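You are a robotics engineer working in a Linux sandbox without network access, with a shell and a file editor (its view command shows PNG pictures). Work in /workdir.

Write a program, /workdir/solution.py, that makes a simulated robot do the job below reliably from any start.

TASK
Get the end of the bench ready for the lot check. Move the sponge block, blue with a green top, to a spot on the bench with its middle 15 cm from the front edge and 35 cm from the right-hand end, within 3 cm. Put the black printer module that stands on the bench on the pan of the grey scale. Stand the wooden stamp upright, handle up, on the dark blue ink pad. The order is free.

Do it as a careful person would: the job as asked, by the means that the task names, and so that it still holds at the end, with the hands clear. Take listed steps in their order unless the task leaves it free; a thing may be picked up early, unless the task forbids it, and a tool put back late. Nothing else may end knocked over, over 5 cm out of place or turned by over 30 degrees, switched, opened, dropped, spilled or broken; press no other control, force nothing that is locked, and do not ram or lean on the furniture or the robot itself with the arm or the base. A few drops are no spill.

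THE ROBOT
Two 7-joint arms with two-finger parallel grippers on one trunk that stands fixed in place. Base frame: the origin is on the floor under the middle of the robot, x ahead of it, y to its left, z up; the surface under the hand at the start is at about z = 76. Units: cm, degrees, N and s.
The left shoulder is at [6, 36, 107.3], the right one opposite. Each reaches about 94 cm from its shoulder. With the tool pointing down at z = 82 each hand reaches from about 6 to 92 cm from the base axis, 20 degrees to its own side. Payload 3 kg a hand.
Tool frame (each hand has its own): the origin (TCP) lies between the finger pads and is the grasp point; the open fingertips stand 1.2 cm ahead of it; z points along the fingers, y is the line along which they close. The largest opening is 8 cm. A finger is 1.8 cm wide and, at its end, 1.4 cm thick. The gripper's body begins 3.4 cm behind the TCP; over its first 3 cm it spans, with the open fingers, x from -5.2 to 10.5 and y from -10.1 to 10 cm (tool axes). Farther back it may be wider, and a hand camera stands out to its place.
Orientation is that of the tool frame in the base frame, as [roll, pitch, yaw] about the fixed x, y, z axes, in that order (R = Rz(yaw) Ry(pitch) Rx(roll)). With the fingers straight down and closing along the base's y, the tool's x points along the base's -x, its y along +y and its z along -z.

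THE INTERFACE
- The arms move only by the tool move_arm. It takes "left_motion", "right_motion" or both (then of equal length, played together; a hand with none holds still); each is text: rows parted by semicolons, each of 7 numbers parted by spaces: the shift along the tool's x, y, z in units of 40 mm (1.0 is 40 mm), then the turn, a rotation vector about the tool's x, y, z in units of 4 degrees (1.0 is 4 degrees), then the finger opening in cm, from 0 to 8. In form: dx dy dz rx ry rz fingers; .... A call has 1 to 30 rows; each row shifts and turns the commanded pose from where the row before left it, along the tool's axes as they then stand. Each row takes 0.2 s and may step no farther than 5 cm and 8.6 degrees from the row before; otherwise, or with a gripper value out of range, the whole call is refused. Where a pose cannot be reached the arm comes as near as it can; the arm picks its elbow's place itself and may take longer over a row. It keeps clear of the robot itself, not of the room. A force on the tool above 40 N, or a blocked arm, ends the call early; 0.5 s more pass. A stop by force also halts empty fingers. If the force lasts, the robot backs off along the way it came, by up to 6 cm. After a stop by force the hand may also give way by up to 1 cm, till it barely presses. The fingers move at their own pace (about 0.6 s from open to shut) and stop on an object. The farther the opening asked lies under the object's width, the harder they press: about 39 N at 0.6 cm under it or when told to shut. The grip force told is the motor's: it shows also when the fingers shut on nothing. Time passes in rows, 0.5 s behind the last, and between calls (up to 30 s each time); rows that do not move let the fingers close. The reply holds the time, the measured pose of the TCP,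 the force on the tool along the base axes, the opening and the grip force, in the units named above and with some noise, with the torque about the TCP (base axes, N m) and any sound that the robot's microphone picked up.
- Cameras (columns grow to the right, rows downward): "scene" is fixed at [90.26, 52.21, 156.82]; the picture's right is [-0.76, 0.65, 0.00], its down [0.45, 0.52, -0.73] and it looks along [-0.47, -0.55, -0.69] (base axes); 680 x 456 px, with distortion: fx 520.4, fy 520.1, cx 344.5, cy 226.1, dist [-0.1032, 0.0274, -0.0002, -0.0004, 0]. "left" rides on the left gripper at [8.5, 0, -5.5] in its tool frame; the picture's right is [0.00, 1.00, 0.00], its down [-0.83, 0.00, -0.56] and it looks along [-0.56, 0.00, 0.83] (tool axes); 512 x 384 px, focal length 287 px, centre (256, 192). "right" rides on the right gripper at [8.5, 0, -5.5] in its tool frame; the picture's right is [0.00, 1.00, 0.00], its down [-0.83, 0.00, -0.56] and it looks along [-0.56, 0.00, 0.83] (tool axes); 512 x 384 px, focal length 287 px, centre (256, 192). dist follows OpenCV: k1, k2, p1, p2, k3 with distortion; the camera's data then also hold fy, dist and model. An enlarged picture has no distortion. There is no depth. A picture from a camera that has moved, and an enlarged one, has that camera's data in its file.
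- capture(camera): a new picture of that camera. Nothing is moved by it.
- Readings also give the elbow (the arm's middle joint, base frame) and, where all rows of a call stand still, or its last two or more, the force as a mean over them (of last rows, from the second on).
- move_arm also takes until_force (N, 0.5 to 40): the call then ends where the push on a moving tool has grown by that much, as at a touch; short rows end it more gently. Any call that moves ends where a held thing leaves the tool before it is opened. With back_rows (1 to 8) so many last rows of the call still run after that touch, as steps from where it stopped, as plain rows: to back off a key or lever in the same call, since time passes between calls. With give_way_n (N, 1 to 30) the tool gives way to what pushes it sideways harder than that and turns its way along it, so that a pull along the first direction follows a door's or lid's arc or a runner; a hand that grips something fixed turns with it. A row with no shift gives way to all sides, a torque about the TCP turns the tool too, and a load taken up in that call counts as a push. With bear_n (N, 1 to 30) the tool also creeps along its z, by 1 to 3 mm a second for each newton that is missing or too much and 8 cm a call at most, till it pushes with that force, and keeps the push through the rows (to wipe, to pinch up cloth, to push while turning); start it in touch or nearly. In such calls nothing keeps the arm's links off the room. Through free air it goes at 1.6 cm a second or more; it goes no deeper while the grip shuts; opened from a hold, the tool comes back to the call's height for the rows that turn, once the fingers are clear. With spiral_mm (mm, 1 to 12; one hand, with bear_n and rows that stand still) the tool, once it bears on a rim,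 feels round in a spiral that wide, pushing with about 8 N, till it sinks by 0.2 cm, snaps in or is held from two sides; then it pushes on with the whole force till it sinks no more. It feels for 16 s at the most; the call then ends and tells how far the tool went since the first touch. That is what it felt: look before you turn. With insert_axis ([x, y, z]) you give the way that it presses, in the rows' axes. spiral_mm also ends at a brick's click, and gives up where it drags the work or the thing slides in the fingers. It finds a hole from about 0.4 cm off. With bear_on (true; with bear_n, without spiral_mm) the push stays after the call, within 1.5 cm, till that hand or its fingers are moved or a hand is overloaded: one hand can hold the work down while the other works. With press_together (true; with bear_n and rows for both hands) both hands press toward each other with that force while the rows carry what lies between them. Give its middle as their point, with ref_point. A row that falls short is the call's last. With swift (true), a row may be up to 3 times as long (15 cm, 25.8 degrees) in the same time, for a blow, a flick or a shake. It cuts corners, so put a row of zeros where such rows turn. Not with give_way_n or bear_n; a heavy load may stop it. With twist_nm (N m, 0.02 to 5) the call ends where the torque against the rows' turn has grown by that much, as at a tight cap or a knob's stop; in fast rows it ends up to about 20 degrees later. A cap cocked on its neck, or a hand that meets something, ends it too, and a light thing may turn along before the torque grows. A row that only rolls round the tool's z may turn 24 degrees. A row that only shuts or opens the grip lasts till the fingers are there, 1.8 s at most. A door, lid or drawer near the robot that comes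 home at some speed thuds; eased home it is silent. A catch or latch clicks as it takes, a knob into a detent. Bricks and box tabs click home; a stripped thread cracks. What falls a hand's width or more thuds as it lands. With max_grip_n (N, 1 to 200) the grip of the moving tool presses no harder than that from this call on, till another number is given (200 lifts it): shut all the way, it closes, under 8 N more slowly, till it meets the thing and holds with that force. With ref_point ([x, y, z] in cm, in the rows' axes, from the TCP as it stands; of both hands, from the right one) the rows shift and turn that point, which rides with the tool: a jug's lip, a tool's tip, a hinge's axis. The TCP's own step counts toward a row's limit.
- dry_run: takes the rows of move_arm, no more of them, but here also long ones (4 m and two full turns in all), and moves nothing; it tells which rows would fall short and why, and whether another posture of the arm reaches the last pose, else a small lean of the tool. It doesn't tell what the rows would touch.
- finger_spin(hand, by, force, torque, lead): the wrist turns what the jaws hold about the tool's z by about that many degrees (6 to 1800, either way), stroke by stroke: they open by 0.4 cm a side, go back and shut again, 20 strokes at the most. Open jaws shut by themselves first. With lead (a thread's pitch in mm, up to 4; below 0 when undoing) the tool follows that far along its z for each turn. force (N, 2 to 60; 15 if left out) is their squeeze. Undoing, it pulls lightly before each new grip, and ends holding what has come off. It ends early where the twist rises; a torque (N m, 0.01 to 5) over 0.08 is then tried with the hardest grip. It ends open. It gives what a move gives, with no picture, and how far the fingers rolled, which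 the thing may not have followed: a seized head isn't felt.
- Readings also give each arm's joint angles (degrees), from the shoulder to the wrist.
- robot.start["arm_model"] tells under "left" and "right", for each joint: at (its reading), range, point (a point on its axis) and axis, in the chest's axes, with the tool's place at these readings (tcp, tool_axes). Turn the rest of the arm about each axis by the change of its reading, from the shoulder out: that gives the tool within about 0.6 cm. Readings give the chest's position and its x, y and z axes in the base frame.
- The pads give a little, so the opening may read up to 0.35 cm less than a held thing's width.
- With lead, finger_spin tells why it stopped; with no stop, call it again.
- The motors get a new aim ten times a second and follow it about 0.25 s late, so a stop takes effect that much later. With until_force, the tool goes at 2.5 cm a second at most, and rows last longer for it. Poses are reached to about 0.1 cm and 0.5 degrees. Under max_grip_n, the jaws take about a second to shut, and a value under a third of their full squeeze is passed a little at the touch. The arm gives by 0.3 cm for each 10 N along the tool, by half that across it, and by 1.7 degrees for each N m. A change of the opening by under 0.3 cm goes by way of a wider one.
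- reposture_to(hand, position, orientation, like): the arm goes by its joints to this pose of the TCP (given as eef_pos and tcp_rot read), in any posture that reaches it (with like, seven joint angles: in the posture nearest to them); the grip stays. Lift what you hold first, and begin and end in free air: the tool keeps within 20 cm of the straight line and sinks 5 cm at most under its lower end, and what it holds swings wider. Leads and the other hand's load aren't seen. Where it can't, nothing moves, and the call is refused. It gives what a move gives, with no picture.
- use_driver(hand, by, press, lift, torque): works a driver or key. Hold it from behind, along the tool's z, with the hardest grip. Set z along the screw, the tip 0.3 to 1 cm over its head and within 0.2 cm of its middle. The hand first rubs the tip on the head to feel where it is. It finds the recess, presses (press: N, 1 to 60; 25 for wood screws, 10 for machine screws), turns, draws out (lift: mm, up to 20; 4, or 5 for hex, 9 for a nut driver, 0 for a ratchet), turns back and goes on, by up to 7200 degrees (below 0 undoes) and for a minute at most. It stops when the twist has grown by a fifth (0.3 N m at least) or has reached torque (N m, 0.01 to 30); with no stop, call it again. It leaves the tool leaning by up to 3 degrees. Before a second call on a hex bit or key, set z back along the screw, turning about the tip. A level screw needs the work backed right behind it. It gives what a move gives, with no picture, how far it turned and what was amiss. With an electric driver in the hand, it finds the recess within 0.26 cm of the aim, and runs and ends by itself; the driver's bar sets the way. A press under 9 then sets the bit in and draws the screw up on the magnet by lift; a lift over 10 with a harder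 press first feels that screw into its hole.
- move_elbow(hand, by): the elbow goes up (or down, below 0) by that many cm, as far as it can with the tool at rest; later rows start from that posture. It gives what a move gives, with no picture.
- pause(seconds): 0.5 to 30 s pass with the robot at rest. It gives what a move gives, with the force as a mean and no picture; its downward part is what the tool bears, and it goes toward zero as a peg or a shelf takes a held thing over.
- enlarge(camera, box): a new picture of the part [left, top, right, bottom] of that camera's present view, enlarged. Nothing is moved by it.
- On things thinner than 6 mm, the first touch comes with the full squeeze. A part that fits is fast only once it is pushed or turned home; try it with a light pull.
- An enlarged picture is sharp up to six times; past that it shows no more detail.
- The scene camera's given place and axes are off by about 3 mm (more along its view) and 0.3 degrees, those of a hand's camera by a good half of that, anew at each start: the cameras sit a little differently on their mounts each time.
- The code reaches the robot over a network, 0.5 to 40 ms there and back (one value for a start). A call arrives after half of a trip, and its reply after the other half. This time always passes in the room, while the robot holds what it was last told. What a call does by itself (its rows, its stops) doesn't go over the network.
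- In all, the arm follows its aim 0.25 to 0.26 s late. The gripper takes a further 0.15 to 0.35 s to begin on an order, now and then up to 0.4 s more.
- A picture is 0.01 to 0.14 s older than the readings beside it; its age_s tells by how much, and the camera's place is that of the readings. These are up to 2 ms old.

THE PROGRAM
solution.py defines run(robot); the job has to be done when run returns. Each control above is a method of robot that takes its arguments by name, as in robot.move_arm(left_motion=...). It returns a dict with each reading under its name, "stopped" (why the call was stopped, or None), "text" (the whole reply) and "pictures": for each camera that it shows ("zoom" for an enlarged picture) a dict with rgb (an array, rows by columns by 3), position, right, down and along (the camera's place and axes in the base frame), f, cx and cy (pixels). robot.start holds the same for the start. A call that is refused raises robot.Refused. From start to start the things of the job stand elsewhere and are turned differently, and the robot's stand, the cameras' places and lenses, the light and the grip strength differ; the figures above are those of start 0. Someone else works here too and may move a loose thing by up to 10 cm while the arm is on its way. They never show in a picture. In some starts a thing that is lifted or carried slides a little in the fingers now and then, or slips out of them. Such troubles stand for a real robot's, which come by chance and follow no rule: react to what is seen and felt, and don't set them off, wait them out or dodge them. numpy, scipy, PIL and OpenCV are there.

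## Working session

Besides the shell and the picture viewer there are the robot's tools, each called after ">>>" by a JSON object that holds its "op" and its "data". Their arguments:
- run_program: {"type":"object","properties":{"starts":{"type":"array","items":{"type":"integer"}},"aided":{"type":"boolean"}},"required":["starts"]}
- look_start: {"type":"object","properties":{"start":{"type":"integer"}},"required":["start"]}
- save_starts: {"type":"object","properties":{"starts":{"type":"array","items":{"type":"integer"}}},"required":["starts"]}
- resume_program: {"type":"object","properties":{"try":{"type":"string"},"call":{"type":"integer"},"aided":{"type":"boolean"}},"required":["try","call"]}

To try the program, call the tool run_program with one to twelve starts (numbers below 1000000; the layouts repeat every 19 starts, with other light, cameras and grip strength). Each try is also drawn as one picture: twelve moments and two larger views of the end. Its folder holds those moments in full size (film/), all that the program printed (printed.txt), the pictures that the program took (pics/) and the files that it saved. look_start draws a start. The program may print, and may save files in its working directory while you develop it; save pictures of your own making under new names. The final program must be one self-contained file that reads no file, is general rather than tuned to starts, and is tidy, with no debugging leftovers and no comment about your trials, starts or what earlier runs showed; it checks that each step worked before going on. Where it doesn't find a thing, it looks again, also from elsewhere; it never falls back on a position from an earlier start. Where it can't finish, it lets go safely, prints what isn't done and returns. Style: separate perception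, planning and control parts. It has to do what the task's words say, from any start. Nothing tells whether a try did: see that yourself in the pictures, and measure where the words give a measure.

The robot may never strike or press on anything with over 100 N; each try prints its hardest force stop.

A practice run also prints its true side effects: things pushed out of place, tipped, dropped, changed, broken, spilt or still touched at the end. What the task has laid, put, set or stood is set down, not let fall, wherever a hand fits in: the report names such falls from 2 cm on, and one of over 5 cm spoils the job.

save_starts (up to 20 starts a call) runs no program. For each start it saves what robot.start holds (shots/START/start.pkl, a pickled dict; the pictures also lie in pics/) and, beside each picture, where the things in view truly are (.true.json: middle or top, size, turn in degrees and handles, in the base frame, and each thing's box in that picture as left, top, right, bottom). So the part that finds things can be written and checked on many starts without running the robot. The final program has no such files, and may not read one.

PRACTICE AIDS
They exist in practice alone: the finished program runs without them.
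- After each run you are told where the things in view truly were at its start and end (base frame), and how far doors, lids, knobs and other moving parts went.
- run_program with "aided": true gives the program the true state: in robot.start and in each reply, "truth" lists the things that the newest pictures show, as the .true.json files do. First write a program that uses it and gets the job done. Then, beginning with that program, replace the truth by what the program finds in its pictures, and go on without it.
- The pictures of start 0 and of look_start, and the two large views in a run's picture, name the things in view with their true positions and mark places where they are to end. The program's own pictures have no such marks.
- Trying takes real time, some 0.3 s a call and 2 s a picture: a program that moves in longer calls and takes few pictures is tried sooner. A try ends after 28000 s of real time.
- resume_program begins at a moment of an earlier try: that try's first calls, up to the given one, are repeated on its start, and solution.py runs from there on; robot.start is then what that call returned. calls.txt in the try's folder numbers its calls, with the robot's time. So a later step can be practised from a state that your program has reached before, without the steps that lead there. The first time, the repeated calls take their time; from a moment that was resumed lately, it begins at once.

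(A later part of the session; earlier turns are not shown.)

```bash
cd /workdir; ls; ls src dev runs; wc -l src/* dev/*; cat src/0_head.py src/1_shapes.py
```

```text
dev
pics
runs
shots
solution.py
src
start0
dev:
aided.py
b.png
base.py
e1.py
e2.py
events.py
feas.py
g.png
kin0.py
lib.py
m_left.jpg
m_right.jpg
m_scene0.png
m_scene1.png
m_scene2.png
m_scene3.png
m_scene4.png
meas.py
mont.py
o.png
ortho.py
s.png
shelf.py
shw.py
t.png
tile.py
tplan.py
truthscene.py

runs:
002_start6
003_start16
004_start16
005_start0
006_start1
006_start12
006_start13
006_start16
006_start2
006_start3
007_start23
007_start24
007_start25
007_start26
007_start27
007_start28
007_start29
007_start30
007_start31
007_start33
007_start34
007_start36

src:
0_head.py
1_shapes.py
3_plan.py
4_control.py
5_job.py
      86 src/0_head.py
      81 src/1_shapes.py
     351 src/3_plan.py
      71 src/4_control.py
     103 src/5_job.py
      33 dev/aided.py
    7070 dev/b.png
      36 dev/base.py
      20 dev/e1.py
      17 dev/e2.py
      11 dev/events.py
      46 dev/feas.py
    6010 dev/g.png
      41 dev/kin0.py
      10 dev/lib.py
    3232 dev/m_left.jpg
    2896 dev/m_right.jpg
    7798 dev/m_scene0.png
    7667 dev/m_scene1.png
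    7078 dev/m_scene2.png
    7355 dev/m_scene3.png
    5439 dev/m_scene4.png
      41 dev/meas.py
      28 dev/mont.py
    7497 dev/o.png
      26 dev/ortho.py
    7967 dev/s.png
      23 dev/shelf.py
       3 dev/shw.py
   18168 dev/t.png
       9 dev/tile.py
      12 dev/tplan.py
      14 dev/truthscene.py
   89239 total
"""Get the end of the bench ready for the lot check.

The sponge goes to a measured spot on the bench, the printer module on the pan of the
scale, and the stamp upright on the ink pad. The program works in rounds: survey the bench
with the hand cameras, pick a step that is not done, plan it, carry it out, survey again.

Parts: shapes and geometry, perception, planning, control, the job.
Lengths are in cm, angles in degrees (joint angles in radians), poses are 4 x 4 matrices.
"""
from dataclasses import dataclass, field
from itertools import product

import cv2
import numpy as np
from scipy.optimize import minimize
from scipy.spatial.transform import Rotation

BENCH_Z = 76.0
SPONGE_SPOT = (15.0, 35.0)  # from the front edge, from the right-hand end
HANDS = ("left", "right")


class Setback(Exception):
    """A step did not go as planned; the bench has to be looked at afresh."""


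# ======================================================================================
# Geometry
# ======================================================================================

def shift(x=0.0, y=0.0, z=0.0):
    pose = np.eye(4)
    pose[:3, 3] = x, y, z
    return pose


def turn(axis, degrees):
    pose = np.eye(4)
    pose[:3, :3] = Rotation.from_euler(axis, degrees, degrees=True).as_matrix()
    return pose


def transform(pose, points):
    return np.asarray(points, float) @ np.swapaxes(pose[..., :3, :3], -1, -2) + pose[..., None, :3, 3]


def point_of(pose, point):
    return pose[:3, :3] @ np.asarray(point, float) + pose[:3, 3]


def rotation_between(a, b):
    """The turn, in base axes, that takes pose a to pose b."""
    return Rotation.from_matrix(b[..., :3, :3] @ np.swapaxes(a[..., :3, :3], -1, -2))


def distance(a, b):
    return np.linalg.norm(a[..., :3, 3] - b[..., :3, 3], axis=-1)


def bearing(vector):
    return np.degrees(np.arctan2(vector[..., 1], vector[..., 0]))


def lean(pose):
    """How far a thing's own z axis is from the vertical."""
    return np.degrees(np.arccos(np.clip(pose[2, 2], -1, 1)))


def wrap(degrees, period=360.0):
    return (degrees + period / 2) % period - period / 2


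def tool_pose(position, heading=0.0, tilt=0.0):
    """Fingers down, then tilted towards the heading; they close level, across the heading."""
    return shift(*position) @ turn("z", heading) @ turn("y", 180.0 - tilt)


def box_corners(low, high):
    return np.array(list(product(*zip(low, high))), float)


def box_edges(low, high, spacing=2.0):
    """Points along the twelve edges of a box."""
    ticks = [np.linspace(a, b, int(np.ceil((b - a) / spacing)) + 1) for a, b in zip(low, high)]
    grid = np.array(list(product(*ticks)))
    return grid[(np.isclose(grid, low) | np.isclose(grid, high)).sum(axis=1) >= 2]


# ======================================================================================
# Shapes. A thing's origin is the middle of its foot, x along its long side, z up.
# ======================================================================================

@dataclass(frozen=True)
class Block:
    """A box with rounded edges."""
    low: tuple
    high: tuple
    radius: float = 0.0

    def depth(self, points):
        """Signed distance of points, given in the block's frame."""
        low, high = np.array(self.low), np.array(self.high)
        out = np.abs(points - (low + high) / 2) - (high - low) / 2 + self.radius
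        return np.linalg.norm(np.maximum(out, 0), axis=-1) + np.minimum(out.max(axis=-1), 0) - self.radius


def slab(length, width, bottom, top, radius=0.0):
    return Block((-length / 2, -width / 2, bottom), (length / 2, width / 2, top), radius)


SOLIDS = {
    "sponge": [slab(9.0, 6.0, 0, 3.2)],
    "module": [slab(7.1, 6.0, 0, 3.2)],
    "stamp": [slab(6.2, 3.2, 0, 2.0), slab(3.1, 3.1, 2.0, 7.8, 1.5)],
    "pad": [slab(10.0, 7.0, 0, 1.2)],
    "scale": [slab(22.0, 17.0, 0, 1.8)],
    "brush": [slab(10.5, 2.1, 0, 2.1)],
    "bottle": [slab(10.5, 5.8, -3.0, 12.5, 2.4), slab(8.0, 5.0, 8.5, 15.5, 2.2), slab(4.4, 4.0, 10.0, 24.0, 1.8),
               Block((-5.9, -1.5, 19.6), (4.1, 1.5, 27.1), 0.5)],
}
KNOB_HEIGHT = 6.1
KNOB_WIDTH = 3.1
PAN_CENTRE = (1.8, 0.0, 1.8)  # x points away from the display
PAD_CENTRE = (0.0, 0.0, 1.2)

# Parts of the bench's own frame, measured from its front right corner: post, shelf.
BENCH_FRAME = [Block((66.5, 18.5, -5), (71.5, 23.5, 120)), Block((78, 15, 45), (125, 300, 57))]


def size_of(name):
    return np.ptp(outline(name), axis=0)


def outline(name):
    return np.vstack([box_edges(block.low, block.high) for block in SOLIDS[name]])


def gripper_blocks(opening):
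    """The gripper in its tool frame: finger pads, finger stems, body, casing, camera."""
    blocks = []
    for side in (-1, 1):
        for half, reach, back, front in ((0.9, 1.4, -1.0, 1.2), (1.05, 2.5, -3.4, -2.2)):
            inner, outer = sorted((side * opening / 2, side * (opening / 2 + reach)))
            blocks.append(Block((-half, inner, back), (half, outer, front)))
    return blocks + [Block((-2.7, -10.1, -14.0), (2.7, 10.1, -3.4)), Block((-5.2, -1.7, -8.6), (-2.7, 1.7, -4.6)),
                     Block((7.6, -1.4, -8.4), (11.0, 1.4, -5.0))]


@dataclass
class Scene:
    """What is known of the bench: its front right corner and the poses of the things on it."""
    corner: np.ndarray = None
    things: dict = field(default_factory=dict)

    def obstacles(self, ignore=()):
        found = [(pose, block) for name, pose in self.things.items() if name not in ignore for block in SOLIDS[name]]
        if self.corner is not None:
            found += [(self.corner, block) for block in BENCH_FRAME]
        return found

    def goal(self, name):
        """Where the middle of a thing's foot has to end, with the turn of what it rests on."""
        if name == "sponge":
            return self.corner @ shift(*SPONGE_SPOT)
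        if name == "module":
            return self.things["scale"] @ shift(*PAN_CENTRE)
        return self.things["pad"] @ shift(*PAD_CENTRE)
```

```bash
cd /workdir; cat src/3_plan.py
```

```text
# ======================================================================================
# Planning
# ======================================================================================

SUPPORT = {"sponge": None, "module": "scale", "stamp": "pad"}
OPENING = {"sponge": 8.0, "module": 8.0, "stamp": 6.0}
HOVER = 10.0         # how far behind the grasp the hand stops to look
CARRY_HEIGHT = 4.0   # of a carried thing's foot over the bench, where the way is free
MIN_GAP = 0.7        # least distance of the arm from anything
GOOD_GAP = 2.5


class Arm:
    """Kinematics of one arm, for many postures at once. It follows a path as the robot does,
    by the least change of its joints."""
    TURN_WEIGHT = 30.0

    def __init__(self, start, hand):
        model = start["arm_model"][hand]
        chest = shift(*start["chest position"])
        chest[:3, :3] = np.array(start["chest axes"]).T
        self.hand = hand
        self.side = 1.0 if hand == "left" else -1.0
        self.zero = np.radians(model["at"])
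        self.low, self.high = np.radians(model["range"]).T
        self.points = transform(chest, model["point"])
        self.axes = np.array(model["axis"]) @ chest[:3, :3].T
        self.axes /= np.linalg.norm(self.axes, axis=1, keepdims=True)
        self.cross = np.array([np.cross(np.eye(3), axis) for axis in self.axes])
        tool = shift(*model["tcp"])
        tool[:3, :3] = np.array(model["tool_axes"]).T
        self.tool = chest @ tool
        self.roll_sign = -np.sign(self.axes[6] @ self.tool[:3, 2])

    def forward(self, joints):
        """Tool poses, and a point on each joint's axis with its direction."""
        change = joints - self.zero
        sin, cos = np.sin(change)[..., None, None], np.cos(change)[..., None, None]
        turns = np.eye(3) + sin * self.cross + (1 - cos) * (self.cross @ self.cross)
        rot, offset = np.eye(3)[None], np.zeros((len(joints), 3))
        points, axes = np.empty((2, len(joints), 7, 3))
        for i in range(7):
            points[:, i], axes[:, i] = rot @ self.points[i] + offset, rot @ self.axes[i]
            rot = rot @ turns[:, i]
            offset = points[:, i] - rot @ self.points[i]
        moved = np.tile(np.eye(4), (len(joints), 1, 1))
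        moved[:, :3, :3], moved[:, :3, 3] = rot, offset
        return moved @ self.tool, points, axes

    def solve(self, joints, target, rounds):
        """Move the joints towards the target poses; also tell how far they stay short."""
        for step in range(rounds + 1):
            pose, points, axes = self.forward(joints)
            error = np.hstack([target[:, :3, 3] - pose[:, :3, 3],
                               self.TURN_WEIGHT * rotation_between(pose, target).as_rotvec()])
            miss = np.linalg.norm(error, axis=1)
            if step == rounds or miss.max() < 0.02:
                return joints, miss
            rates = np.concatenate([np.cross(axes, pose[:, None, :3, 3] - points), self.TURN_WEIGHT * axes], axis=2)
            change = (rates @ np.linalg.solve(np.swapaxes(rates, 1, 2) @ rates + np.eye(6), error[..., None]))[..., 0]
            change *= 0.25 / np.maximum(np.abs(change).max(axis=1, keepdims=True), 0.25)
            joints = np.clip(joints + change, self.low + 0.05, self.high - 0.05)

    def line(self, joints, start, end, fractions):
        """Poses along straight lines. The tool turns about the vertical whichever way round
        suits the last joint, so a carried thing stays upright."""
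        whole = rotation_between(start, end)
        quat = whole.as_quat()
        twist = 2 * np.arctan2(quat[:, 2], quat[:, 3])
        swing = (Rotation.from_rotvec(np.outer(-twist, (0, 0, 1))) * whole).as_rotvec()
        sweep = np.radians(bearing(end[:, :3, 3] - self.points[0]) - bearing(start[:, :3, 3] - self.points[0]))
        ideal = sweep + self.roll_sign * ((self.low[6] + self.high[6]) / 2 - joints[:, 6])
        twist = ideal + wrap(twist - ideal, 2 * np.pi)
        for part in fractions:
            pose = start + part * (end - start)
            spin = Rotation.from_rotvec(np.outer(part * twist, (0, 0, 1))) * Rotation.from_rotvec(part * swing)
            pose[:, :3, :3] = spin.as_matrix() @ start[:, :3, :3]
            yield pose

    def reach(self, joints, targets):
        """The postures that straight moves to the targets end in, and which of them get there."""
        joints = np.broadcast_to(joints, (len(targets), 7))
        for pose in self.line(joints, self.forward(joints)[0], targets, np.linspace(0.1, 1, 10)):
            joints, _ = self.solve(joints, pose, 3)
        joints, miss = self.solve(joints, targets, 12)
        return joints, miss < 0.1

    def links(self, joints):
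        """Tool poses, and balls (centres, radii) that cover the wrist, forearm and elbow."""
        pose, points, axes = self.forward(joints)
        elbow, wrist, inward = points[:, 3], points[:, 4], -self.side * axes[:, 5]
        back = (elbow - wrist) / np.linalg.norm(elbow - wrist, axis=1, keepdims=True)
        balls = [(pose[:, :3, 3] - behind * pose[:, :3, 2], 4.7) for behind in (13, 17, 21, 25)]
        balls += [(wrist + along * back + across * inward, radius) for along, across, radius in
                  ((0, 0, 6.0), (0, 7, 6.0), (11, 8, 5.0), (21, 3, 6.5), (30, 0, 6.5), (39, 0, 8.0))]
        return pose, np.stack([centre for centre, _ in balls], axis=1), np.array([radius for _, radius in balls])

    def strain(self, joints):
        """A cost for postures near a joint's end, with a stretched or low elbow."""
        room = np.degrees(np.minimum(joints - self.low, self.high - joints))
        stretched = np.maximum(45 - np.degrees(joints[:, 3]), 0) / 18
        low_elbow = np.maximum(BENCH_Z + 30 - self.forward(joints)[1][:, 3, 2], 0) / 15
        return (np.maximum(1 - room / 20, 0) ** 2).sum(axis=1) * 2 + stretched ** 2 + low_elbow


def gap_to(points, radii, obstacles):
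    """Least distance of each set of balls from the obstacles; far ones count as 2 GOOD_GAP."""
    gap = np.full(len(points), 2 * GOOD_GAP)
    for pose, block in obstacles:
        middle = point_of(pose, np.add(block.low, block.high) / 2)
        span = np.linalg.norm(np.subtract(block.high, block.low)) / 2 + 2 * GOOD_GAP
        near = (((points - middle) ** 2).sum(axis=2) < (span + radii) ** 2).any(axis=1)
        if near.any():
            depth = block.depth((points[near] - pose[:3, 3]) @ pose[:3, :3]) - radii
            gap[near] = np.minimum(gap[near], depth.min(axis=1))
    return gap


def arm_gap(arm, joints, opening, obstacles):
    """Least distance of the arm from the obstacles and the bench; the fingers may come lower."""
    pose, centres, radii = arm.links(joints)
    edges = np.vstack([box_edges(block.low, block.high) for block in gripper_blocks(opening)])
    points = np.concatenate([transform(pose, edges), centres], axis=1)
    leeway = np.r_[np.where(edges[:, 2] > -1.5, GOOD_GAP - 0.5, 0), -radii]
    over_bench = (points[..., 2] - BENCH_Z + leeway).min(axis=1)
    return np.minimum(gap_to(points, np.r_[np.zeros(len(edges)), radii], obstacles), over_bench)


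def gap_cost(gap):
    return np.where(gap < MIN_GAP, np.inf, 2 * np.maximum(GOOD_GAP - gap, 0) ** 2)


@dataclass
class Load:
    """A thing in the fingers, with its pose in the tool frame."""
    name: str
    pose: np.ndarray


@dataclass
class Path:
    poses: list   # one for each row
    joints: np.ndarray  # the posture at its end


class Router:
    """Finds paths for one arm that are in reach and keep clear of the scene."""

    def __init__(self, arm, scene, opening, load=None, ignore=()):
        self.arm, self.opening, self.load = arm, opening, load
        self.obstacles = scene.obstacles(ignore=(*ignore, load.name) if load else ignore)

    def gaps(self, joints):
        gap = arm_gap(self.arm, joints, self.opening, self.obstacles)
        if self.load:
            points = transform(self.arm.forward(joints)[0] @ self.load.pose, outline(self.load.name))
            gap = np.minimum(gap, gap_to(points, np.zeros(points.shape[1]), self.obstacles))
        return gap

    def along(self, joints, waypoints, step=3.0, margin=2.0):
        """The path through the waypoints, easing in and out of each, or None if it will not do.
        It may come as near to things as its ends are."""
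        postures, poses = [joints], []
        start = self.arm.forward(joints[None])[0]
        for end in waypoints:
            end, here = end[None], postures[-1][None]
            probe = np.concatenate([start, *self.arm.line(here, start, end, np.linspace(0.125, 1, 8))])
            angle = np.degrees(rotation_between(probe[:-1], probe[1:]).magnitude().sum())
            count = int(max(distance(start, end)[0] / step, angle / min(2.5 * step, 7.0))) + 1
            speeds = np.minimum(np.minimum(np.arange(1, count + 3), np.arange(count + 2, 0, -1)), 3)
            for pose in self.arm.line(here, start, end, np.cumsum(speeds) / speeds.sum()):
                posture, miss = self.arm.solve(postures[-1][None], pose, 12)
                if miss[0] > 0.15:
                    return None
                postures.append(posture[0])
                poses.append(pose[0])
            start = end
        gaps = self.gaps(np.array(postures))
        allowed = np.full(len(gaps), margin)
        for index, pose in ((0, poses[0]), (-1, poses[-1])):
            away = distance(np.array([poses[0], *poses]), pose)
            allowed = np.minimum(allowed, min(gaps[index], margin) - 0.25 + 0.1 * np.maximum(away - 4, 0))
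        return Path(poses, postures[-1]) if (gaps >= allowed).all() and gaps[-1] >= MIN_GAP else None

    def free_move(self, joints, end):
        """A path for the empty hand: straight, over the top, or by way of the open middle."""
        start = self.arm.forward(joints[None])[0][0]
        options = [[]]
        for height in (BENCH_Z + 22, BENCH_Z + 36):
            up, over = (shift(z=max(height - pose[2, 3], 0)) @ pose for pose in (start, end))
            options += [[over], [up], [up, over]]
            for part, x in product((0.5, 1.0, 0.0), (58, 46)):
                hub = next(self.arm.line(joints[None], start[None], end[None], [part]))[0]
                hub[:3, 3] = x, min(start[1, 3], end[1, 3], key=abs), height
                options += [[hub], [up, hub, over]]
        return self.first(joints, options, end)

    def carry(self, joints, end):
        """A path for a held thing: as low as the way allows, round a tall thing or else over it."""
        start = self.arm.forward(joints[None])[0][0]
        course = end[:3, 3] - start[:3, 3]
        across = np.cross(course, (0, 0, 1)) / max(np.linalg.norm(course), 1e-6)
        options = [[]]
        for rise in (0, 2, 4, 7, 12):
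            ends = [shift(z=rise) @ start, shift(z=rise) @ end] if rise else []
            options.append(ends)
            for aside, part in product((7, -7, 14, -14), (0.5, 0.0, 1.0)):
                via = next(self.arm.line(joints[None], start[None], end[None], [part]))[0]
                via[:3, 3] = start[:3, 3] + course / 2 + aside * across + (0, 0, rise)
                options.append([*ends[:1], via, *ends[1:]])
        return self.first(joints, options[1:], end, step=2.0)

    def first(self, joints, options, end, step=3.0):
        paths = (self.along(joints, [*option, end], step) for option in options)
        return next((path for path in paths if path), None)


def grasps_for(name, pose):
    """Tool poses that take hold of a thing as it lies, each with a cost."""
    if name == "stamp":
        centre = point_of(pose, (0, 0, KNOB_HEIGHT))
        tilts = np.arange(-75, 76, 7.5)
        if lean(pose) < 30:
            headings = [(heading, 0.0) for heading in range(0, 360, 10)]
        else:
            headings = [(bearing(pose[:3, 2]) + flip, 0.0) for flip in (0, 180)]
    else:
        size = size_of(name)
        centre = point_of(pose, (0, 0, size[2] / 2)) + (0, 0, 0.3)
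        tilts = np.arange(-45, 46, 15)
        headings = [(bearing(pose[:3, axis]) + flip, 4.0 * (size[axis] > 6.5)) for axis in range(3)
                    for flip in (-90, 90) if abs(pose[2, axis]) < 0.5 and size[axis] < 7.3]
    centre[2] = max(centre[2], BENCH_Z + 1.8)
    tools = [tool_pose(centre, heading, tilt) for heading, _ in headings for tilt in tilts]
    return np.array(tools), np.array([cost + (tilt / 35) ** 2 for _, cost in headings for tilt in tilts])


def raised(tool, load):
    """The tool pose lifted so that what it holds is at carrying height."""
    foot = transform(tool @ load.pose, outline(load.name))[:, 2].min()
    return shift(z=max(BENCH_Z + CARRY_HEIGHT - foot, 1.5)) @ tool


def backed_off(tool, by=HOVER):
    return tool @ shift(z=-by)


@dataclass
class Transfer:
    """One hand takes a thing at one tool pose and sets it down at a pose of the thing."""
    hand: str
    name: str
    grasp: np.ndarray
    rest: np.ndarray
    final: bool


def rests_at(scene, name, spot):
    """Upright poses of a thing at a spot, each with a cost; the stamp should lie along its pad."""
    yaws = np.arange(0, 360, 15)
    poses = np.array([spot @ turn("z", yaw) for yaw in yaws])
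    points = transform(poses, outline(name))
    gap = gap_to(points, np.zeros(points.shape[1]), scene.obstacles(ignore=(name, SUPPORT[name])))
    return poses, gap_cost(gap) + (name == "stamp") * (wrap(yaws, 180) / 50) ** 2


def rank_set_downs(arm, scene, name, postures, grips, rests, rest_costs):
    """Costs [grip, rest] of setting a thing down, for grips given as its pose in the tool frame."""
    tools = (rests[None] @ np.linalg.inv(grips)[:, None]).reshape(-1, 4, 4)
    starts = np.repeat(postures, len(rests), axis=0)
    joints, reached = arm.reach(starts, tools)
    costs = np.full(len(tools), np.inf)
    if reached.any():
        joints, starts = joints[reached], starts[reached]
        gap = arm_gap(arm, joints, OPENING[name], scene.obstacles(ignore=(name, SUPPORT[name])))
        costs[reached] = gap_cost(gap) + arm.strain(joints) + 0.3 * np.abs(joints - starts)[:, 4:].sum(axis=1)
    return costs.reshape(len(grips), len(rests)) + rest_costs


def set_down_works(arm, scene, joints, load, rest):
    """Can the held thing be carried to its rest, lowered there and left?"""
    tool = rest @ np.linalg.inv(load.pose)
    opening, ignore = OPENING[load.name], (load.name, SUPPORT[load.name])
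    path = Router(arm, scene, opening, load).carry(joints, raised(tool, load))
    path = path and Router(arm, scene, opening, load, ignore).along(path.joints, [tool])
    return path and Router(arm, scene, opening, ignore=ignore).along(path.joints, [backed_off(tool)])


def transfer_works(arm, scene, joints, name, grasp, rest):
    """Run the whole transfer through the arm's model."""
    opening, load = OPENING[name], Load(name, np.linalg.inv(grasp) @ scene.things[name])
    near = Router(arm, scene, opening, ignore=(name,))
    path = Router(arm, scene, opening).free_move(joints, backed_off(grasp))
    path = path and near.along(path.joints, [grasp])
    path = path and near.along(path.joints, [raised(grasp, load)])
    return path and set_down_works(arm, scene, path.joints, load, rest)


def plan_transfer(arms, postures, scene, name, spot, final=True):
    """The best way for one hand to bring a thing upright to a spot, or None."""
    pose = scene.things[name]
    grasps, grasp_costs = grasps_for(name, pose)
    rests, rest_costs = rests_at(scene, name, spot)
    options = []
    for hand, arm in arms.items():
        joints, reached = arm.reach(postures[hand], grasps)
        costs = grasp_costs + arm.strain(joints) + 0.1 * np.abs(joints - postures[hand])[:, 4:].sum(axis=1)
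        costs += gap_cost(arm_gap(arm, joints, OPENING[name], scene.obstacles(ignore=(name,))))
        best = [i for i in np.argsort(costs) if reached[i] and np.isfinite(costs[i])]
        best = best[:30] + best[30::6]
        if best:
            total = costs[best, None] + rank_set_downs(arm, scene, name, joints[best],
                                                       np.linalg.inv(grasps[best]) @ pose, rests, rest_costs)
            options += [(row[j], hand, i, j) for i, row in zip(best, total) for j in np.argsort(row)[:2]
                        if np.isfinite(row[j])]
    for _, hand, i, j in sorted(options)[:24]:
        if transfer_works(arms[hand], scene, postures[hand], name, grasps[i], rests[j]):
            return Transfer(hand, name, grasps[i], rests[j], final)
    return None


def plan_set_down(arm, joints, scene, load, spot):
    """The best upright rest at a spot for a thing that is already held, or None."""
    rests, rest_costs = rests_at(scene, load.name, spot)
    costs = rank_set_downs(arm, scene, load.name, joints[None], load.pose[None], rests, rest_costs)[0]
    for j in np.argsort(costs)[:5]:
        if np.isfinite(costs[j]) and set_down_works(arm, scene, joints, load, rests[j]):
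            return rests[j]
    return None


def relay_spots(scene, name):
    """Free spots on the bench that both hands reach, the roomiest first."""
    spots = np.array([(x, y, BENCH_Z) for x in range(42, 67, 4) for y in range(-12, 13, 4)], float)
    room = np.full(len(spots), 14.0)
    for pose, block in scene.obstacles(ignore=(name,)):
        room = np.minimum(room, block.depth((spots - pose[:3, 3]) @ pose[:3, :3]))
    room = np.minimum(room, transform(np.linalg.inv(scene.corner), spots)[:, :2].min(axis=1))
    here = scene.things[name][:3, 3]
    order = np.argsort(0.1 * np.linalg.norm(spots - here, axis=1) - room)
    return [shift(*spots[i]) for i in order if room[i] > 7 and np.linalg.norm(spots[i] - here) > 5][:3]


def plan_step(arms, postures, scene, name):
    """Straight to the goal if one hand can do it, or else to a spot from where either can."""
    plan = plan_transfer(arms, postures, scene, name, scene.goal(name))
    for spot in [] if plan else relay_spots(scene, name):
        plan = plan or plan_transfer(arms, postures, scene, name, spot, final=False)
    return plan
```

```bash
cd /workdir; cat src/4_control.py src/5_job.py dev/truthscene.py dev/aided.py dev/lib.py dev/events.py
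```

```text
# ======================================================================================
# Control
# ======================================================================================

GRIP_FORCE = {"sponge": 7.0, "module": 25.0, "stamp": 25.0}
TOUCH_FORCE = 3.0
ROWS_PER_CALL = 30


class Hand:
    """Drives one arm and its gripper, and keeps their last readings."""

    def __init__(self, robot, name):
        self.robot, self.name = robot, name
        self.arm = Arm(robot.start, name)
        self.fingers = 8.0
        self.read(robot.start)

    def read(self, reply):
        self.pose = shift(*reply[f"{self.name}_eef_pos"]) @ turn("xyz", reply[f"{self.name}_tcp_rot"])
        self.joints = np.radians(reply[f"{self.name}_joint angles"])
        self.width = reply[f"{self.name}_gripper_width"]
        return reply["stopped"]

    def rows(self, poses):
        rows, before = [], self.pose
        for pose in poses:
            step = np.linalg.inv(before) @ pose
            spin = Rotation.from_matrix(step[:3, :3]).as_rotvec(degrees=True)
            rows.append(" ".join(f"{value:.4f}" for value in (*step[:3, 3] / 4, *spin / 4, self.fingers)))
            before = pose
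        return rows

    def run(self, poses, **options):
        """Go through the poses, one row each, and settle; returns why it stopped early, if it did."""
        rows = self.rows([*poses, poses[-1], poses[-1]])
        for first in range(0, len(rows), ROWS_PER_CALL):
            motion = {f"{self.name}_motion": "; ".join(rows[first:first + ROWS_PER_CALL])}
            stopped = self.read(self.robot.move_arm(**motion, **options))
            if stopped:
                return stopped
        return None

    def follow(self, path, **options):
        if path is None:
            raise Setback(f"no clear path for the {self.name} hand")
        stopped = self.run(path.poses, **options)
        if stopped:
            raise Setback(stopped)
        if distance(self.pose, path.poses[-1]) > 0.7:
            raise Setback(f"the {self.name} hand fell short of its aim")

    def slide(self, offset, step, **options):
        """Shift straight by an offset in base axes, in steps of at most the given length."""
        count = int(np.linalg.norm(offset) / step) + 1
        return self.run([shift(*np.multiply(offset, (i + 1) / count)) @ self.pose for i in range(count)], **options)

    def set_fingers(self, opening, **options):
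        self.fingers = opening
        self.run([self.pose] * 5, **options)

    def lower_to_touch(self, expected, extra):
        """Go down until the load touches, slowly from just before it should; True if it did."""
        if expected > 1.2 and self.slide((0, 0, 1.0 - expected), 0.25, until_force=TOUCH_FORCE):
            return True
        return bool(self.slide((0, 0, -min(expected, 1.0) - extra), 0.1, until_force=TOUCH_FORCE))

    def look(self):
        return View(self.robot.capture(camera=self.name)["pictures"][self.name], self.pose, self.width)


# ======================================================================================
# The job
# ======================================================================================

STEPS = {"module": "the printer module is not on the pan of the scale",
         "sponge": "the sponge is not at its spot",
         "stamp": "the stamp does not stand on the ink pad"}
TOLERANCE = {"module": 3.0, "sponge": 1.8, "stamp": 1.8}
MAX_ROUNDS = 14
VIEWPOINTS = [((44, 22, 122), 0, -30), ((56, 22, 118), 0, 0)]
PARKING = (30, 56, 115), 30, 0


def mirrored(hand, position, heading, tilt):
    side = hand.arm.side
    return tool_pose(np.multiply(position, (1, side, 1)), side * heading, tilt)


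class Job:
    def __init__(self, robot):
        self.robot = robot
        self.hands = {name: Hand(robot, name) for name in HANDS}
        self.scene = Scene()

    def go(self, hand, pose):
        hand.follow(Router(hand.arm, self.scene, hand.fingers).free_move(hand.joints, pose))

    def park(self, hand):
        self.go(hand, mirrored(hand, *PARKING))

    def survey(self, order):
        views = []
        for hand in order:
            hand.fingers = 8.0
            for viewpoint in VIEWPOINTS[::-1]:
                self.go(hand, mirrored(hand, *viewpoint))
                views.append(hand.look())
            self.park(hand)
        self.scene = read_scene(views)

    def is_done(self, name):
        pose = self.scene.things[name]
        return lean(pose) < 10 and np.linalg.norm((pose - self.scene.goal(name))[:2, 3]) < TOLERANCE[name]

    def transfer(self, plan):
        hand, name = self.hands[plan.hand], plan.name
        opening = hand.fingers = OPENING[name]
        ignore = (name, SUPPORT[name])
        self.go(hand, backed_off(plan.grasp))
        seen = locate([hand.look()], name, self.scene.things[name])
        if distance(seen, self.scene.things[name]) > 1.5:
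            self.scene.things[name] = seen
            raise Setback("moved")
        grasp = seen @ np.linalg.inv(self.scene.things[name]) @ plan.grasp
        self.scene.things[name] = seen
        near = Router(hand.arm, self.scene, opening, ignore=(name,))
        hand.follow(near.along(hand.joints, [backed_off(grasp, 7), grasp], step=1.0), until_force=4)
        hand.look()
        hand.set_fingers(0.0, max_grip_n=GRIP_FORCE[name])
        print(name, "width", hand.width)
        load = Load(name, np.linalg.inv(hand.pose) @ seen)
        hand.follow(near.along(hand.joints, [raised(hand.pose, load)], step=1.0))
        hand.look()
        tool = plan.rest @ np.linalg.inv(load.pose)
        hand.follow(Router(hand.arm, self.scene, opening, load).carry(hand.joints, raised(tool, load)))
        hand.look()
        print(name, "width", hand.width)
        touched = hand.lower_to_touch(hand.pose[2, 3] - tool[2, 3], 1.0)
        print(name, "touched", touched, hand.pose[2, 3] - tool[2, 3])
        hand.set_fingers(opening)
        self.scene.things[name] = plan.rest
        hand.follow(Router(hand.arm, self.scene, opening, ignore=ignore).along(hand.joints, [backed_off(hand.pose)], step=1.5))
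        hand.look()

    def run(self):
        order = [self.hands["right"], self.hands["left"]]
        for hand in order:
            hand.slide((0, 0, 115 - hand.pose[2, 3]), 3.0)
        self.park(self.hands["left"])
        for _ in range(MAX_ROUNDS):
            self.survey(order)
            todo = [name for name in STEPS if not self.is_done(name)]
            if not todo:
                return
            arms = {name: hand.arm for name, hand in self.hands.items()}
            postures = {name: hand.joints for name, hand in self.hands.items()}
            plan = plan_step(arms, postures, self.scene, todo[0])
            hand = self.hands[plan.hand]
            order.sort(key=lambda other: other is not hand)
            try:
                self.transfer(plan)
            except Setback as setback:
                print("setback:", plan.name, setback, hand.width)
                hand.look()
                hand.set_fingers(OPENING[plan.name])
                hand.slide(-HOVER * hand.pose[:3, 2], 1.5)
                self.scene.things.pop(plan.name)


def run(robot):
    Job(robot).run()
NAMES={'sponge':'sponge','tested printer module':'module','rubber stamp':'stamp','ink pad':'pad','kitchen scale':'scale','spray bottle':'bottle','anti-static brush':'brush'}
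def truth_into(scene,things):
    for t in things:
        n=NAMES.get(t['name'])
        if t['name']=='packing end': scene.corner=shift(t['top'][0]-37,t['top'][1]-60,76)
        if not n: continue
        c=t['centre']
        if n=='sponge':
            k=np.array(t['corners']); e=[k[1]-k[0],k[2]-k[1]]; e=max(e,key=lambda v:np.linalg.norm(v[:2]))
            scene.things[n]=shift(c[0],c[1],c[2]-1.6)@turn('z',bearing(e))
        else:
            yaw=t['yaw']+(90 if n=='scale' else 0)
            scene.things[n]=shift(c[0],c[1],t['foot_top_z'][0])@turn('z',yaw)@shift(0.35 if n=='bottle' else 0)
    return scene

import pickle
LOG={'views':[], 'truth':None}
class Spy:
    def __init__(s,r): s.r=r; s.start=r.start; s.Refused=r.Refused; s.n=0
    def __getattr__(s,k):
        f=getattr(s.r,k)
        def g(**kw):
            o=f(**kw); s.n+=1
            if o.get('truth'): LOG['truth']=o['truth']
            if k=='move_arm':
                s.t=o['t']
                if o['stopped']: print('  [%d t=%.1f] stopped:'%(s.n,o['t']),o['stopped'][:75])
            LOG['n']=s.n
            return o
        return g
class View:
    def __init__(s,pic,tool,width):
        s.truth=LOG['truth']; import inspect; fr=inspect.stack()[2]
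        LOG['views'].append(dict(n=LOG['n'],tool=tool,width=width,truth=s.truth,where=fr.function,line=fr.lineno,pic={k:v for k,v in pic.items() if k!='rgb'}))
def read_scene(views):
    sc=Scene()
    for v in views: truth_into(sc,v.truth)
    sc.things.setdefault('bottle',sc.corner@shift(64,62)@turn('z',-110)@shift(.35)); sc.things.setdefault('brush',sc.corner@shift(49.9,82.3)@turn('z',-10))
    print('scene',{k:np.round(p[:3,3],1).tolist() for k,p in sc.things.items() if k not in('bottle','brush')})
    return sc
def locate(views,name,guess):
    p=truth_into(Scene(),views[-1].truth).things.get(name)
    if p is None: return shift(10)@guess
    return min((p,p@turn('z',180)),key=lambda q:rotation_between(q,guess).magnitude())
def run(robot):
    try: Job(Spy(robot)).run()
    finally: pickle.dump(LOG['views'],open('views.pkl','wb'))
import pickle, json, glob, sys, time, numpy as np
src=''.join(open(f).read() for f in sorted(glob.glob('/workdir/src/[0-9]_*.py')))
exec(compile(src,'solution','exec'),globals())
NAMES={'sponge':'sponge','tested printer module':'module','rubber stamp':'stamp','ink pad':'pad','kitchen scale':'scale','spray bottle':'bottle','anti-static brush':'brush'}
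exec(open('/workdir/dev/truthscene.py').read())
def load_start(s):
    st=pickle.load(open(f'/workdir/shots/{s}/start.pkl','rb')); sc=Scene()
    for cam in ['scene','left','right']: truth_into(sc,json.load(open(f'/workdir/shots/{s}/pics/000_{cam}.true.json'))['things'])
    if 'bottle' not in sc.things: sc.things['bottle']=sc.corner@shift(64,62)@turn('z',-110)@shift(.35)
    return st,sc
import pickle,sys,numpy as np
for d in sys.argv[1:]:
    print('==',d); last={}
    for v in pickle.load(open(d+'/views.pkl','rb')):
        for t in v['truth']:
            n=t['name']
            if 'centre' not in t or 'button' in n or 'trigger' in n: continue
            c=np.array(t['centre']); held=v['width']<5.85 and v['width']>1 and np.linalg.norm(c-v['tool'][:3,3])<4
            if held: print('   ',v['n'],n,'held',(np.linalg.inv(v['tool'])@np.r_[c,1])[:3].round(1),t.get('tilt'),v['width']); last.pop(n,None); continue
            if n in last and np.linalg.norm(c-last[n])>0.5: print('   ',v['n'],v['where'],v['line'],n,'MOVED',last[n],'->',c,t.get('tilt'),t.get('yaw'))
            last[n]=c
```

```bash
cd /workdir; python dev/events.py runs/007_* | grep -v held | head -120; ls runs/007_start23 runs/007_start23/pics | head -120
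```

```text
== runs/007_start23
== runs/007_start24
== runs/007_start25
== runs/007_start26
== runs/007_start27
== runs/007_start28
== runs/007_start29
== runs/007_start30
== runs/007_start31
== runs/007_start33
== runs/007_start34
== runs/007_start36
runs/007_start23:
calls.txt
film
film.png
pics
printed.txt
solution.py
views.pkl

runs/007_start23/pics:
000_left.json
000_left.png
000_right.json
000_right.png
000_scene.json
000_scene.png
006_right.json
006_right.png
008_right.json
008_right.png
012_left.json
012_left.png
015_left.json
015_left.png
020_right.json
020_right.png
023_right.json
023_right.png
026_right.json
026_right.png
030_right.json
030_right.png
037_right.json
037_right.png
039_right.json
039_right.png
042_right.json
042_right.png
046_left.json
046_left.png
048_left.json
048_left.png
053_left.json
053_left.png
056_left.json
056_left.png
060_left.json
060_left.png
063_left.json
063_left.png
069_left.json
069_left.png
072_left.json
072_left.png
074_left.json
074_left.png
078_right.json
078_right.png
080_right.json
080_right.png
084_right.json
084_right.png
086_right.json
086_right.png
090_right.json
090_right.png
092_right.json
092_right.png
098_right.json
098_right.png
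101_right.json
101_right.png
103_right.json
103_right.png
107_left.json
107_left.png
109_left.json
109_left.png
```

```bash
cd /workdir; python - <<'E'
import pickle,json
v=pickle.load(open('runs/007_start26/views.pkl','rb'))
print(len(v))
for i,x in enumerate(v): print(i,x['n'],x['where'],x['line'],round(x['width'],2),x['tool'][:3,3].round(1))
print(v[0]['pic'])
for t in v[0]['truth']: print(t)
E
cat dev/tile.py dev/ortho.py
```

```text
39
0 5 survey 628 7.97 [ 55.9 -22.1 118. ]
1 7 survey 628 7.97 [ 44.1 -22.  121.9]
2 10 survey 628 8.0 [ 56.   22.  118.2]
3 12 survey 628 8.0 [ 44.   21.9 122. ]
4 16 transfer 641 7.97 [36.4 24.6 87.8]
5 18 transfer 649 7.97 [36.1 24.8 77.8]
6 21 transfer 654 5.74 [36.1 24.8 81.8]
7 23 run 685 2.73 [40.7 14.8 81.8]
8 27 survey 628 7.97 [ 56.  -21.9 118.1]
9 29 survey 628 7.97 [ 43.9 -22.  122. ]
10 32 survey 628 8.0 [ 56.  22. 118.]
11 34 survey 628 8.0 [ 44.  22. 122.]
12 38 transfer 641 7.97 [38.1 22.6 87.5]
13 40 transfer 649 7.97 [38.2 22.8 77.9]
14 43 transfer 654 5.55 [38.3 22.8 82.8]
15 46 transfer 657 5.55 [ 59.  -25.   82.7]
16 51 transfer 664 8.01 [ 58.9 -24.9  89.7]
17 53 survey 628 8.01 [ 56. -22. 118.]
18 55 survey 628 8.01 [ 44.  -22.  122.1]
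19 58 survey 628 8.0 [ 56.   21.9 118. ]
20 60 survey 628 8.0 [ 44.  22. 122.]
21 63 transfer 641 8.0 [64.3 32.2 88. ]
22 65 transfer 649 8.0 [64.3 32.2 77.8]
23 68 transfer 654 5.09 [64.3 32.1 81.9]
24 70 transfer 657 4.52 [33.2 -5.1 82.1]
25 75 transfer 664 8.02 [33.2 -5.1 87.6]
26 77 survey 628 8.02 [ 56.   21.9 118. ]
27 79 survey 628 8.02 [ 44.   22.1 122.2]
28 82 survey 628 8.01 [ 56. -22. 118.]
29 84 survey 628 8.01 [ 44.  -22.2 122.1]
30 87 transfer 641 6.0 [81.8 -7.2 91.7]
31 89 transfer 649 6.0 [84.  -8.2 82.1]
32 92 transfer 654 3.01 [83.9 -8.2 86.1]
33 94 transfer 657 3.01 [74.5 -1.9 86.1]
34 99 transfer 664 6.0 [73.2 -4.1 93.3]
35 101 survey 628 8.0 [ 56.1 -22.1 118. ]
36 103 survey 628 8.0 [ 44.  -22.  122.1]
37 106 survey 628 8.02 [ 56.   22.  118.1]
38 108 survey 628 8.02 [ 44.   22.1 122. ]
{'position': array([ 47.37, -22.05, 123.53]), 'right': array([-5.e-04,  1.e+00, -0.e+00]), 'down': array([8.272e-01, 4.000e-04, 5.619e-01]), 'along': array([ 5.619e-01,  2.000e-04, -8.272e-01]), 'f': 287.2, 'cx': 256.0, 'cy': 192.0, 'age_s': 0.111}
{'name': 'sponge', 'centre': [64.2, 32.1, 77.6], 'corners': [[69.6, 32.2, 78.9], [66.2, 37.1, 77.7], [58.8, 32.0, 76.3], [62.2, 27.1, 77.7]], 'top_z': 79.2}
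{'name': 'packing end', 'top': [55.0, 20.0, 76.0], 'size': [60.0, 56.0], 'yaw': -90.0}
{'name': 'tested printer module', 'centre': [36.2, 24.8, 77.6], 'size': [7.1, 6.0, 3.2], 'yaw': -80.0, 'tilt': 0, 'foot_top_z': [76.0, 79.2]}
{'name': 'kitchen scale pan', 'top': [58.8, -25.0, 77.8], 'size': [14.6, 14.0], 'yaw': -90.0}
{'name': 'rubber stamp', 'centre': [84.0, -8.2, 79.9], 'size': [6.2, 3.2, 7.8], 'yaw': 91.0, 'tilt': 0, 'foot_top_z': [76.0, 83.8], 'handles': [[84.0, -8.2, 82.1]]}
{'name': 'ink pad', 'centre': [74.5, -1.7, 76.6], 'size': [10.0, 7.0, 1.2], 'yaw': -177.0, 'tilt': 0, 'foot_top_z': [76.0, 77.2]}
{'name': 'kitchen scale', 'centre': [57.0, -25.0, 76.9], 'size': [17.0, 22.0, 1.8], 'yaw': -90.0, 'tilt': 0, 'foot_top_z': [76.0, 77.8]}
{'name': 'kitchen scale tare button', 'centre': [48.4, -30.5, 77.9], 'handles': [[48.4, -30.5, 78.1]], 'moves': 'slides', 'axis': [0.0, 0.0, -1.0], 'now': -0.0, 'shut_open': [0.0, 0.2]}
{'name': 'reject bin', 'centre': [53.5, 61.0, 78.7], 'size': [17.0, 12.5, 5.5], 'yaw': -90.0, 'tilt': 0, 'foot_top_z': [76.0, 81.5]}
import sys,cv2,numpy as np
out=sys.argv[1]; cols=int(sys.argv[2]); W=int(sys.argv[3]); fs=sys.argv[4:]
H=W*3//4; ims=[]
for f in fs:
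    im=cv2.imread(f); s=min(W/im.shape[1],H/im.shape[0]); im=cv2.resize(im,None,fx=s,fy=s,interpolation=cv2.INTER_AREA if s<1 else cv2.INTER_LINEAR)
    c=np.zeros((H,W,3),'u1'); c[:im.shape[0],:im.shape[1]]=im[:H,:W]
    p=f.split('/'); cv2.putText(c,(p[-3][-9:]+' ' if len(p)>2 else '')+p[-1][:-4],(3,14),0,0.45,(0,255,255),1); ims.append(c)
while len(ims)%cols: ims.append(np.zeros((H,W,3),'u1'))
cv2.imwrite(out,np.vstack([np.hstack(ims[i:i+cols]) for i in range(0,len(ims),cols)]))
import pickle, numpy as np, cv2, sys, json
def project(c,P):
    d=P-c['position']
    z=d@c['along']; x=d@c['right']/z; y=d@c['down']/z
    if 'dist' in c and c['dist'] is not None:
        k1,k2,p1,p2,k3=c['dist']; r2=x*x+y*y
        s=1+k1*r2+k2*r2*r2+k3*r2**3
        x,y=x*s+2*p1*x*y+p2*(r2+2*x*x), y*s+p1*(r2+2*y*y)+2*p2*x*y
    u=c['cx']+c['f']*x; v=c['cy']+c.get('fy',c['f'])*y
    u=np.where(z>1,u,-1e3)
    return u,v
def ortho(c,z=76,x0=10,x1=110,y0=-60,y1=80,res=5):
    X,Y=np.meshgrid(np.arange(x1,x0,-1/res),np.arange(y1,y0,-1/res),indexing='ij')
    u,v=project(c,np.stack([X,Y,np.full_like(X,z)],-1))
    return cv2.remap(c['rgb'],u.astype('f4'),v.astype('f4'),cv2.INTER_LINEAR)
if __name__=='__main__':
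    ims=[]
    for s in [0,6,8,15]:
        d=pickle.load(open(f'shots/{s}/start.pkl','rb'))
        im=np.ascontiguousarray(ortho(d['pictures']['scene'])[:,:,::-1])
        for x in range(10,111,10):
            cv2.line(im,(0,(110-x)*5),(700,(110-x)*5),(0,255,255),1); cv2.putText(im,str(x),(2,(110-x)*5-2),0,0.4,(0,255,255))
        for y in range(-60,81,10):
            cv2.line(im,((80-y)*5,0),((80-y)*5,500),(0,255,255),1); cv2.putText(im,str(y),((80-y)*5+2,12),0,0.4,(0,255,255))
        ims.append(im)
    cv2.imwrite('dev/o.png',np.vstack([np.hstack(ims[:2]),np.hstack(ims[2:])]))
```

```bash
cd /workdir; python dev/tile.py dev/t.png 4 480 $(ls runs/007_start26/pics/*.png | grep -v 000_ | head -16)
```

```text
(no output)
```

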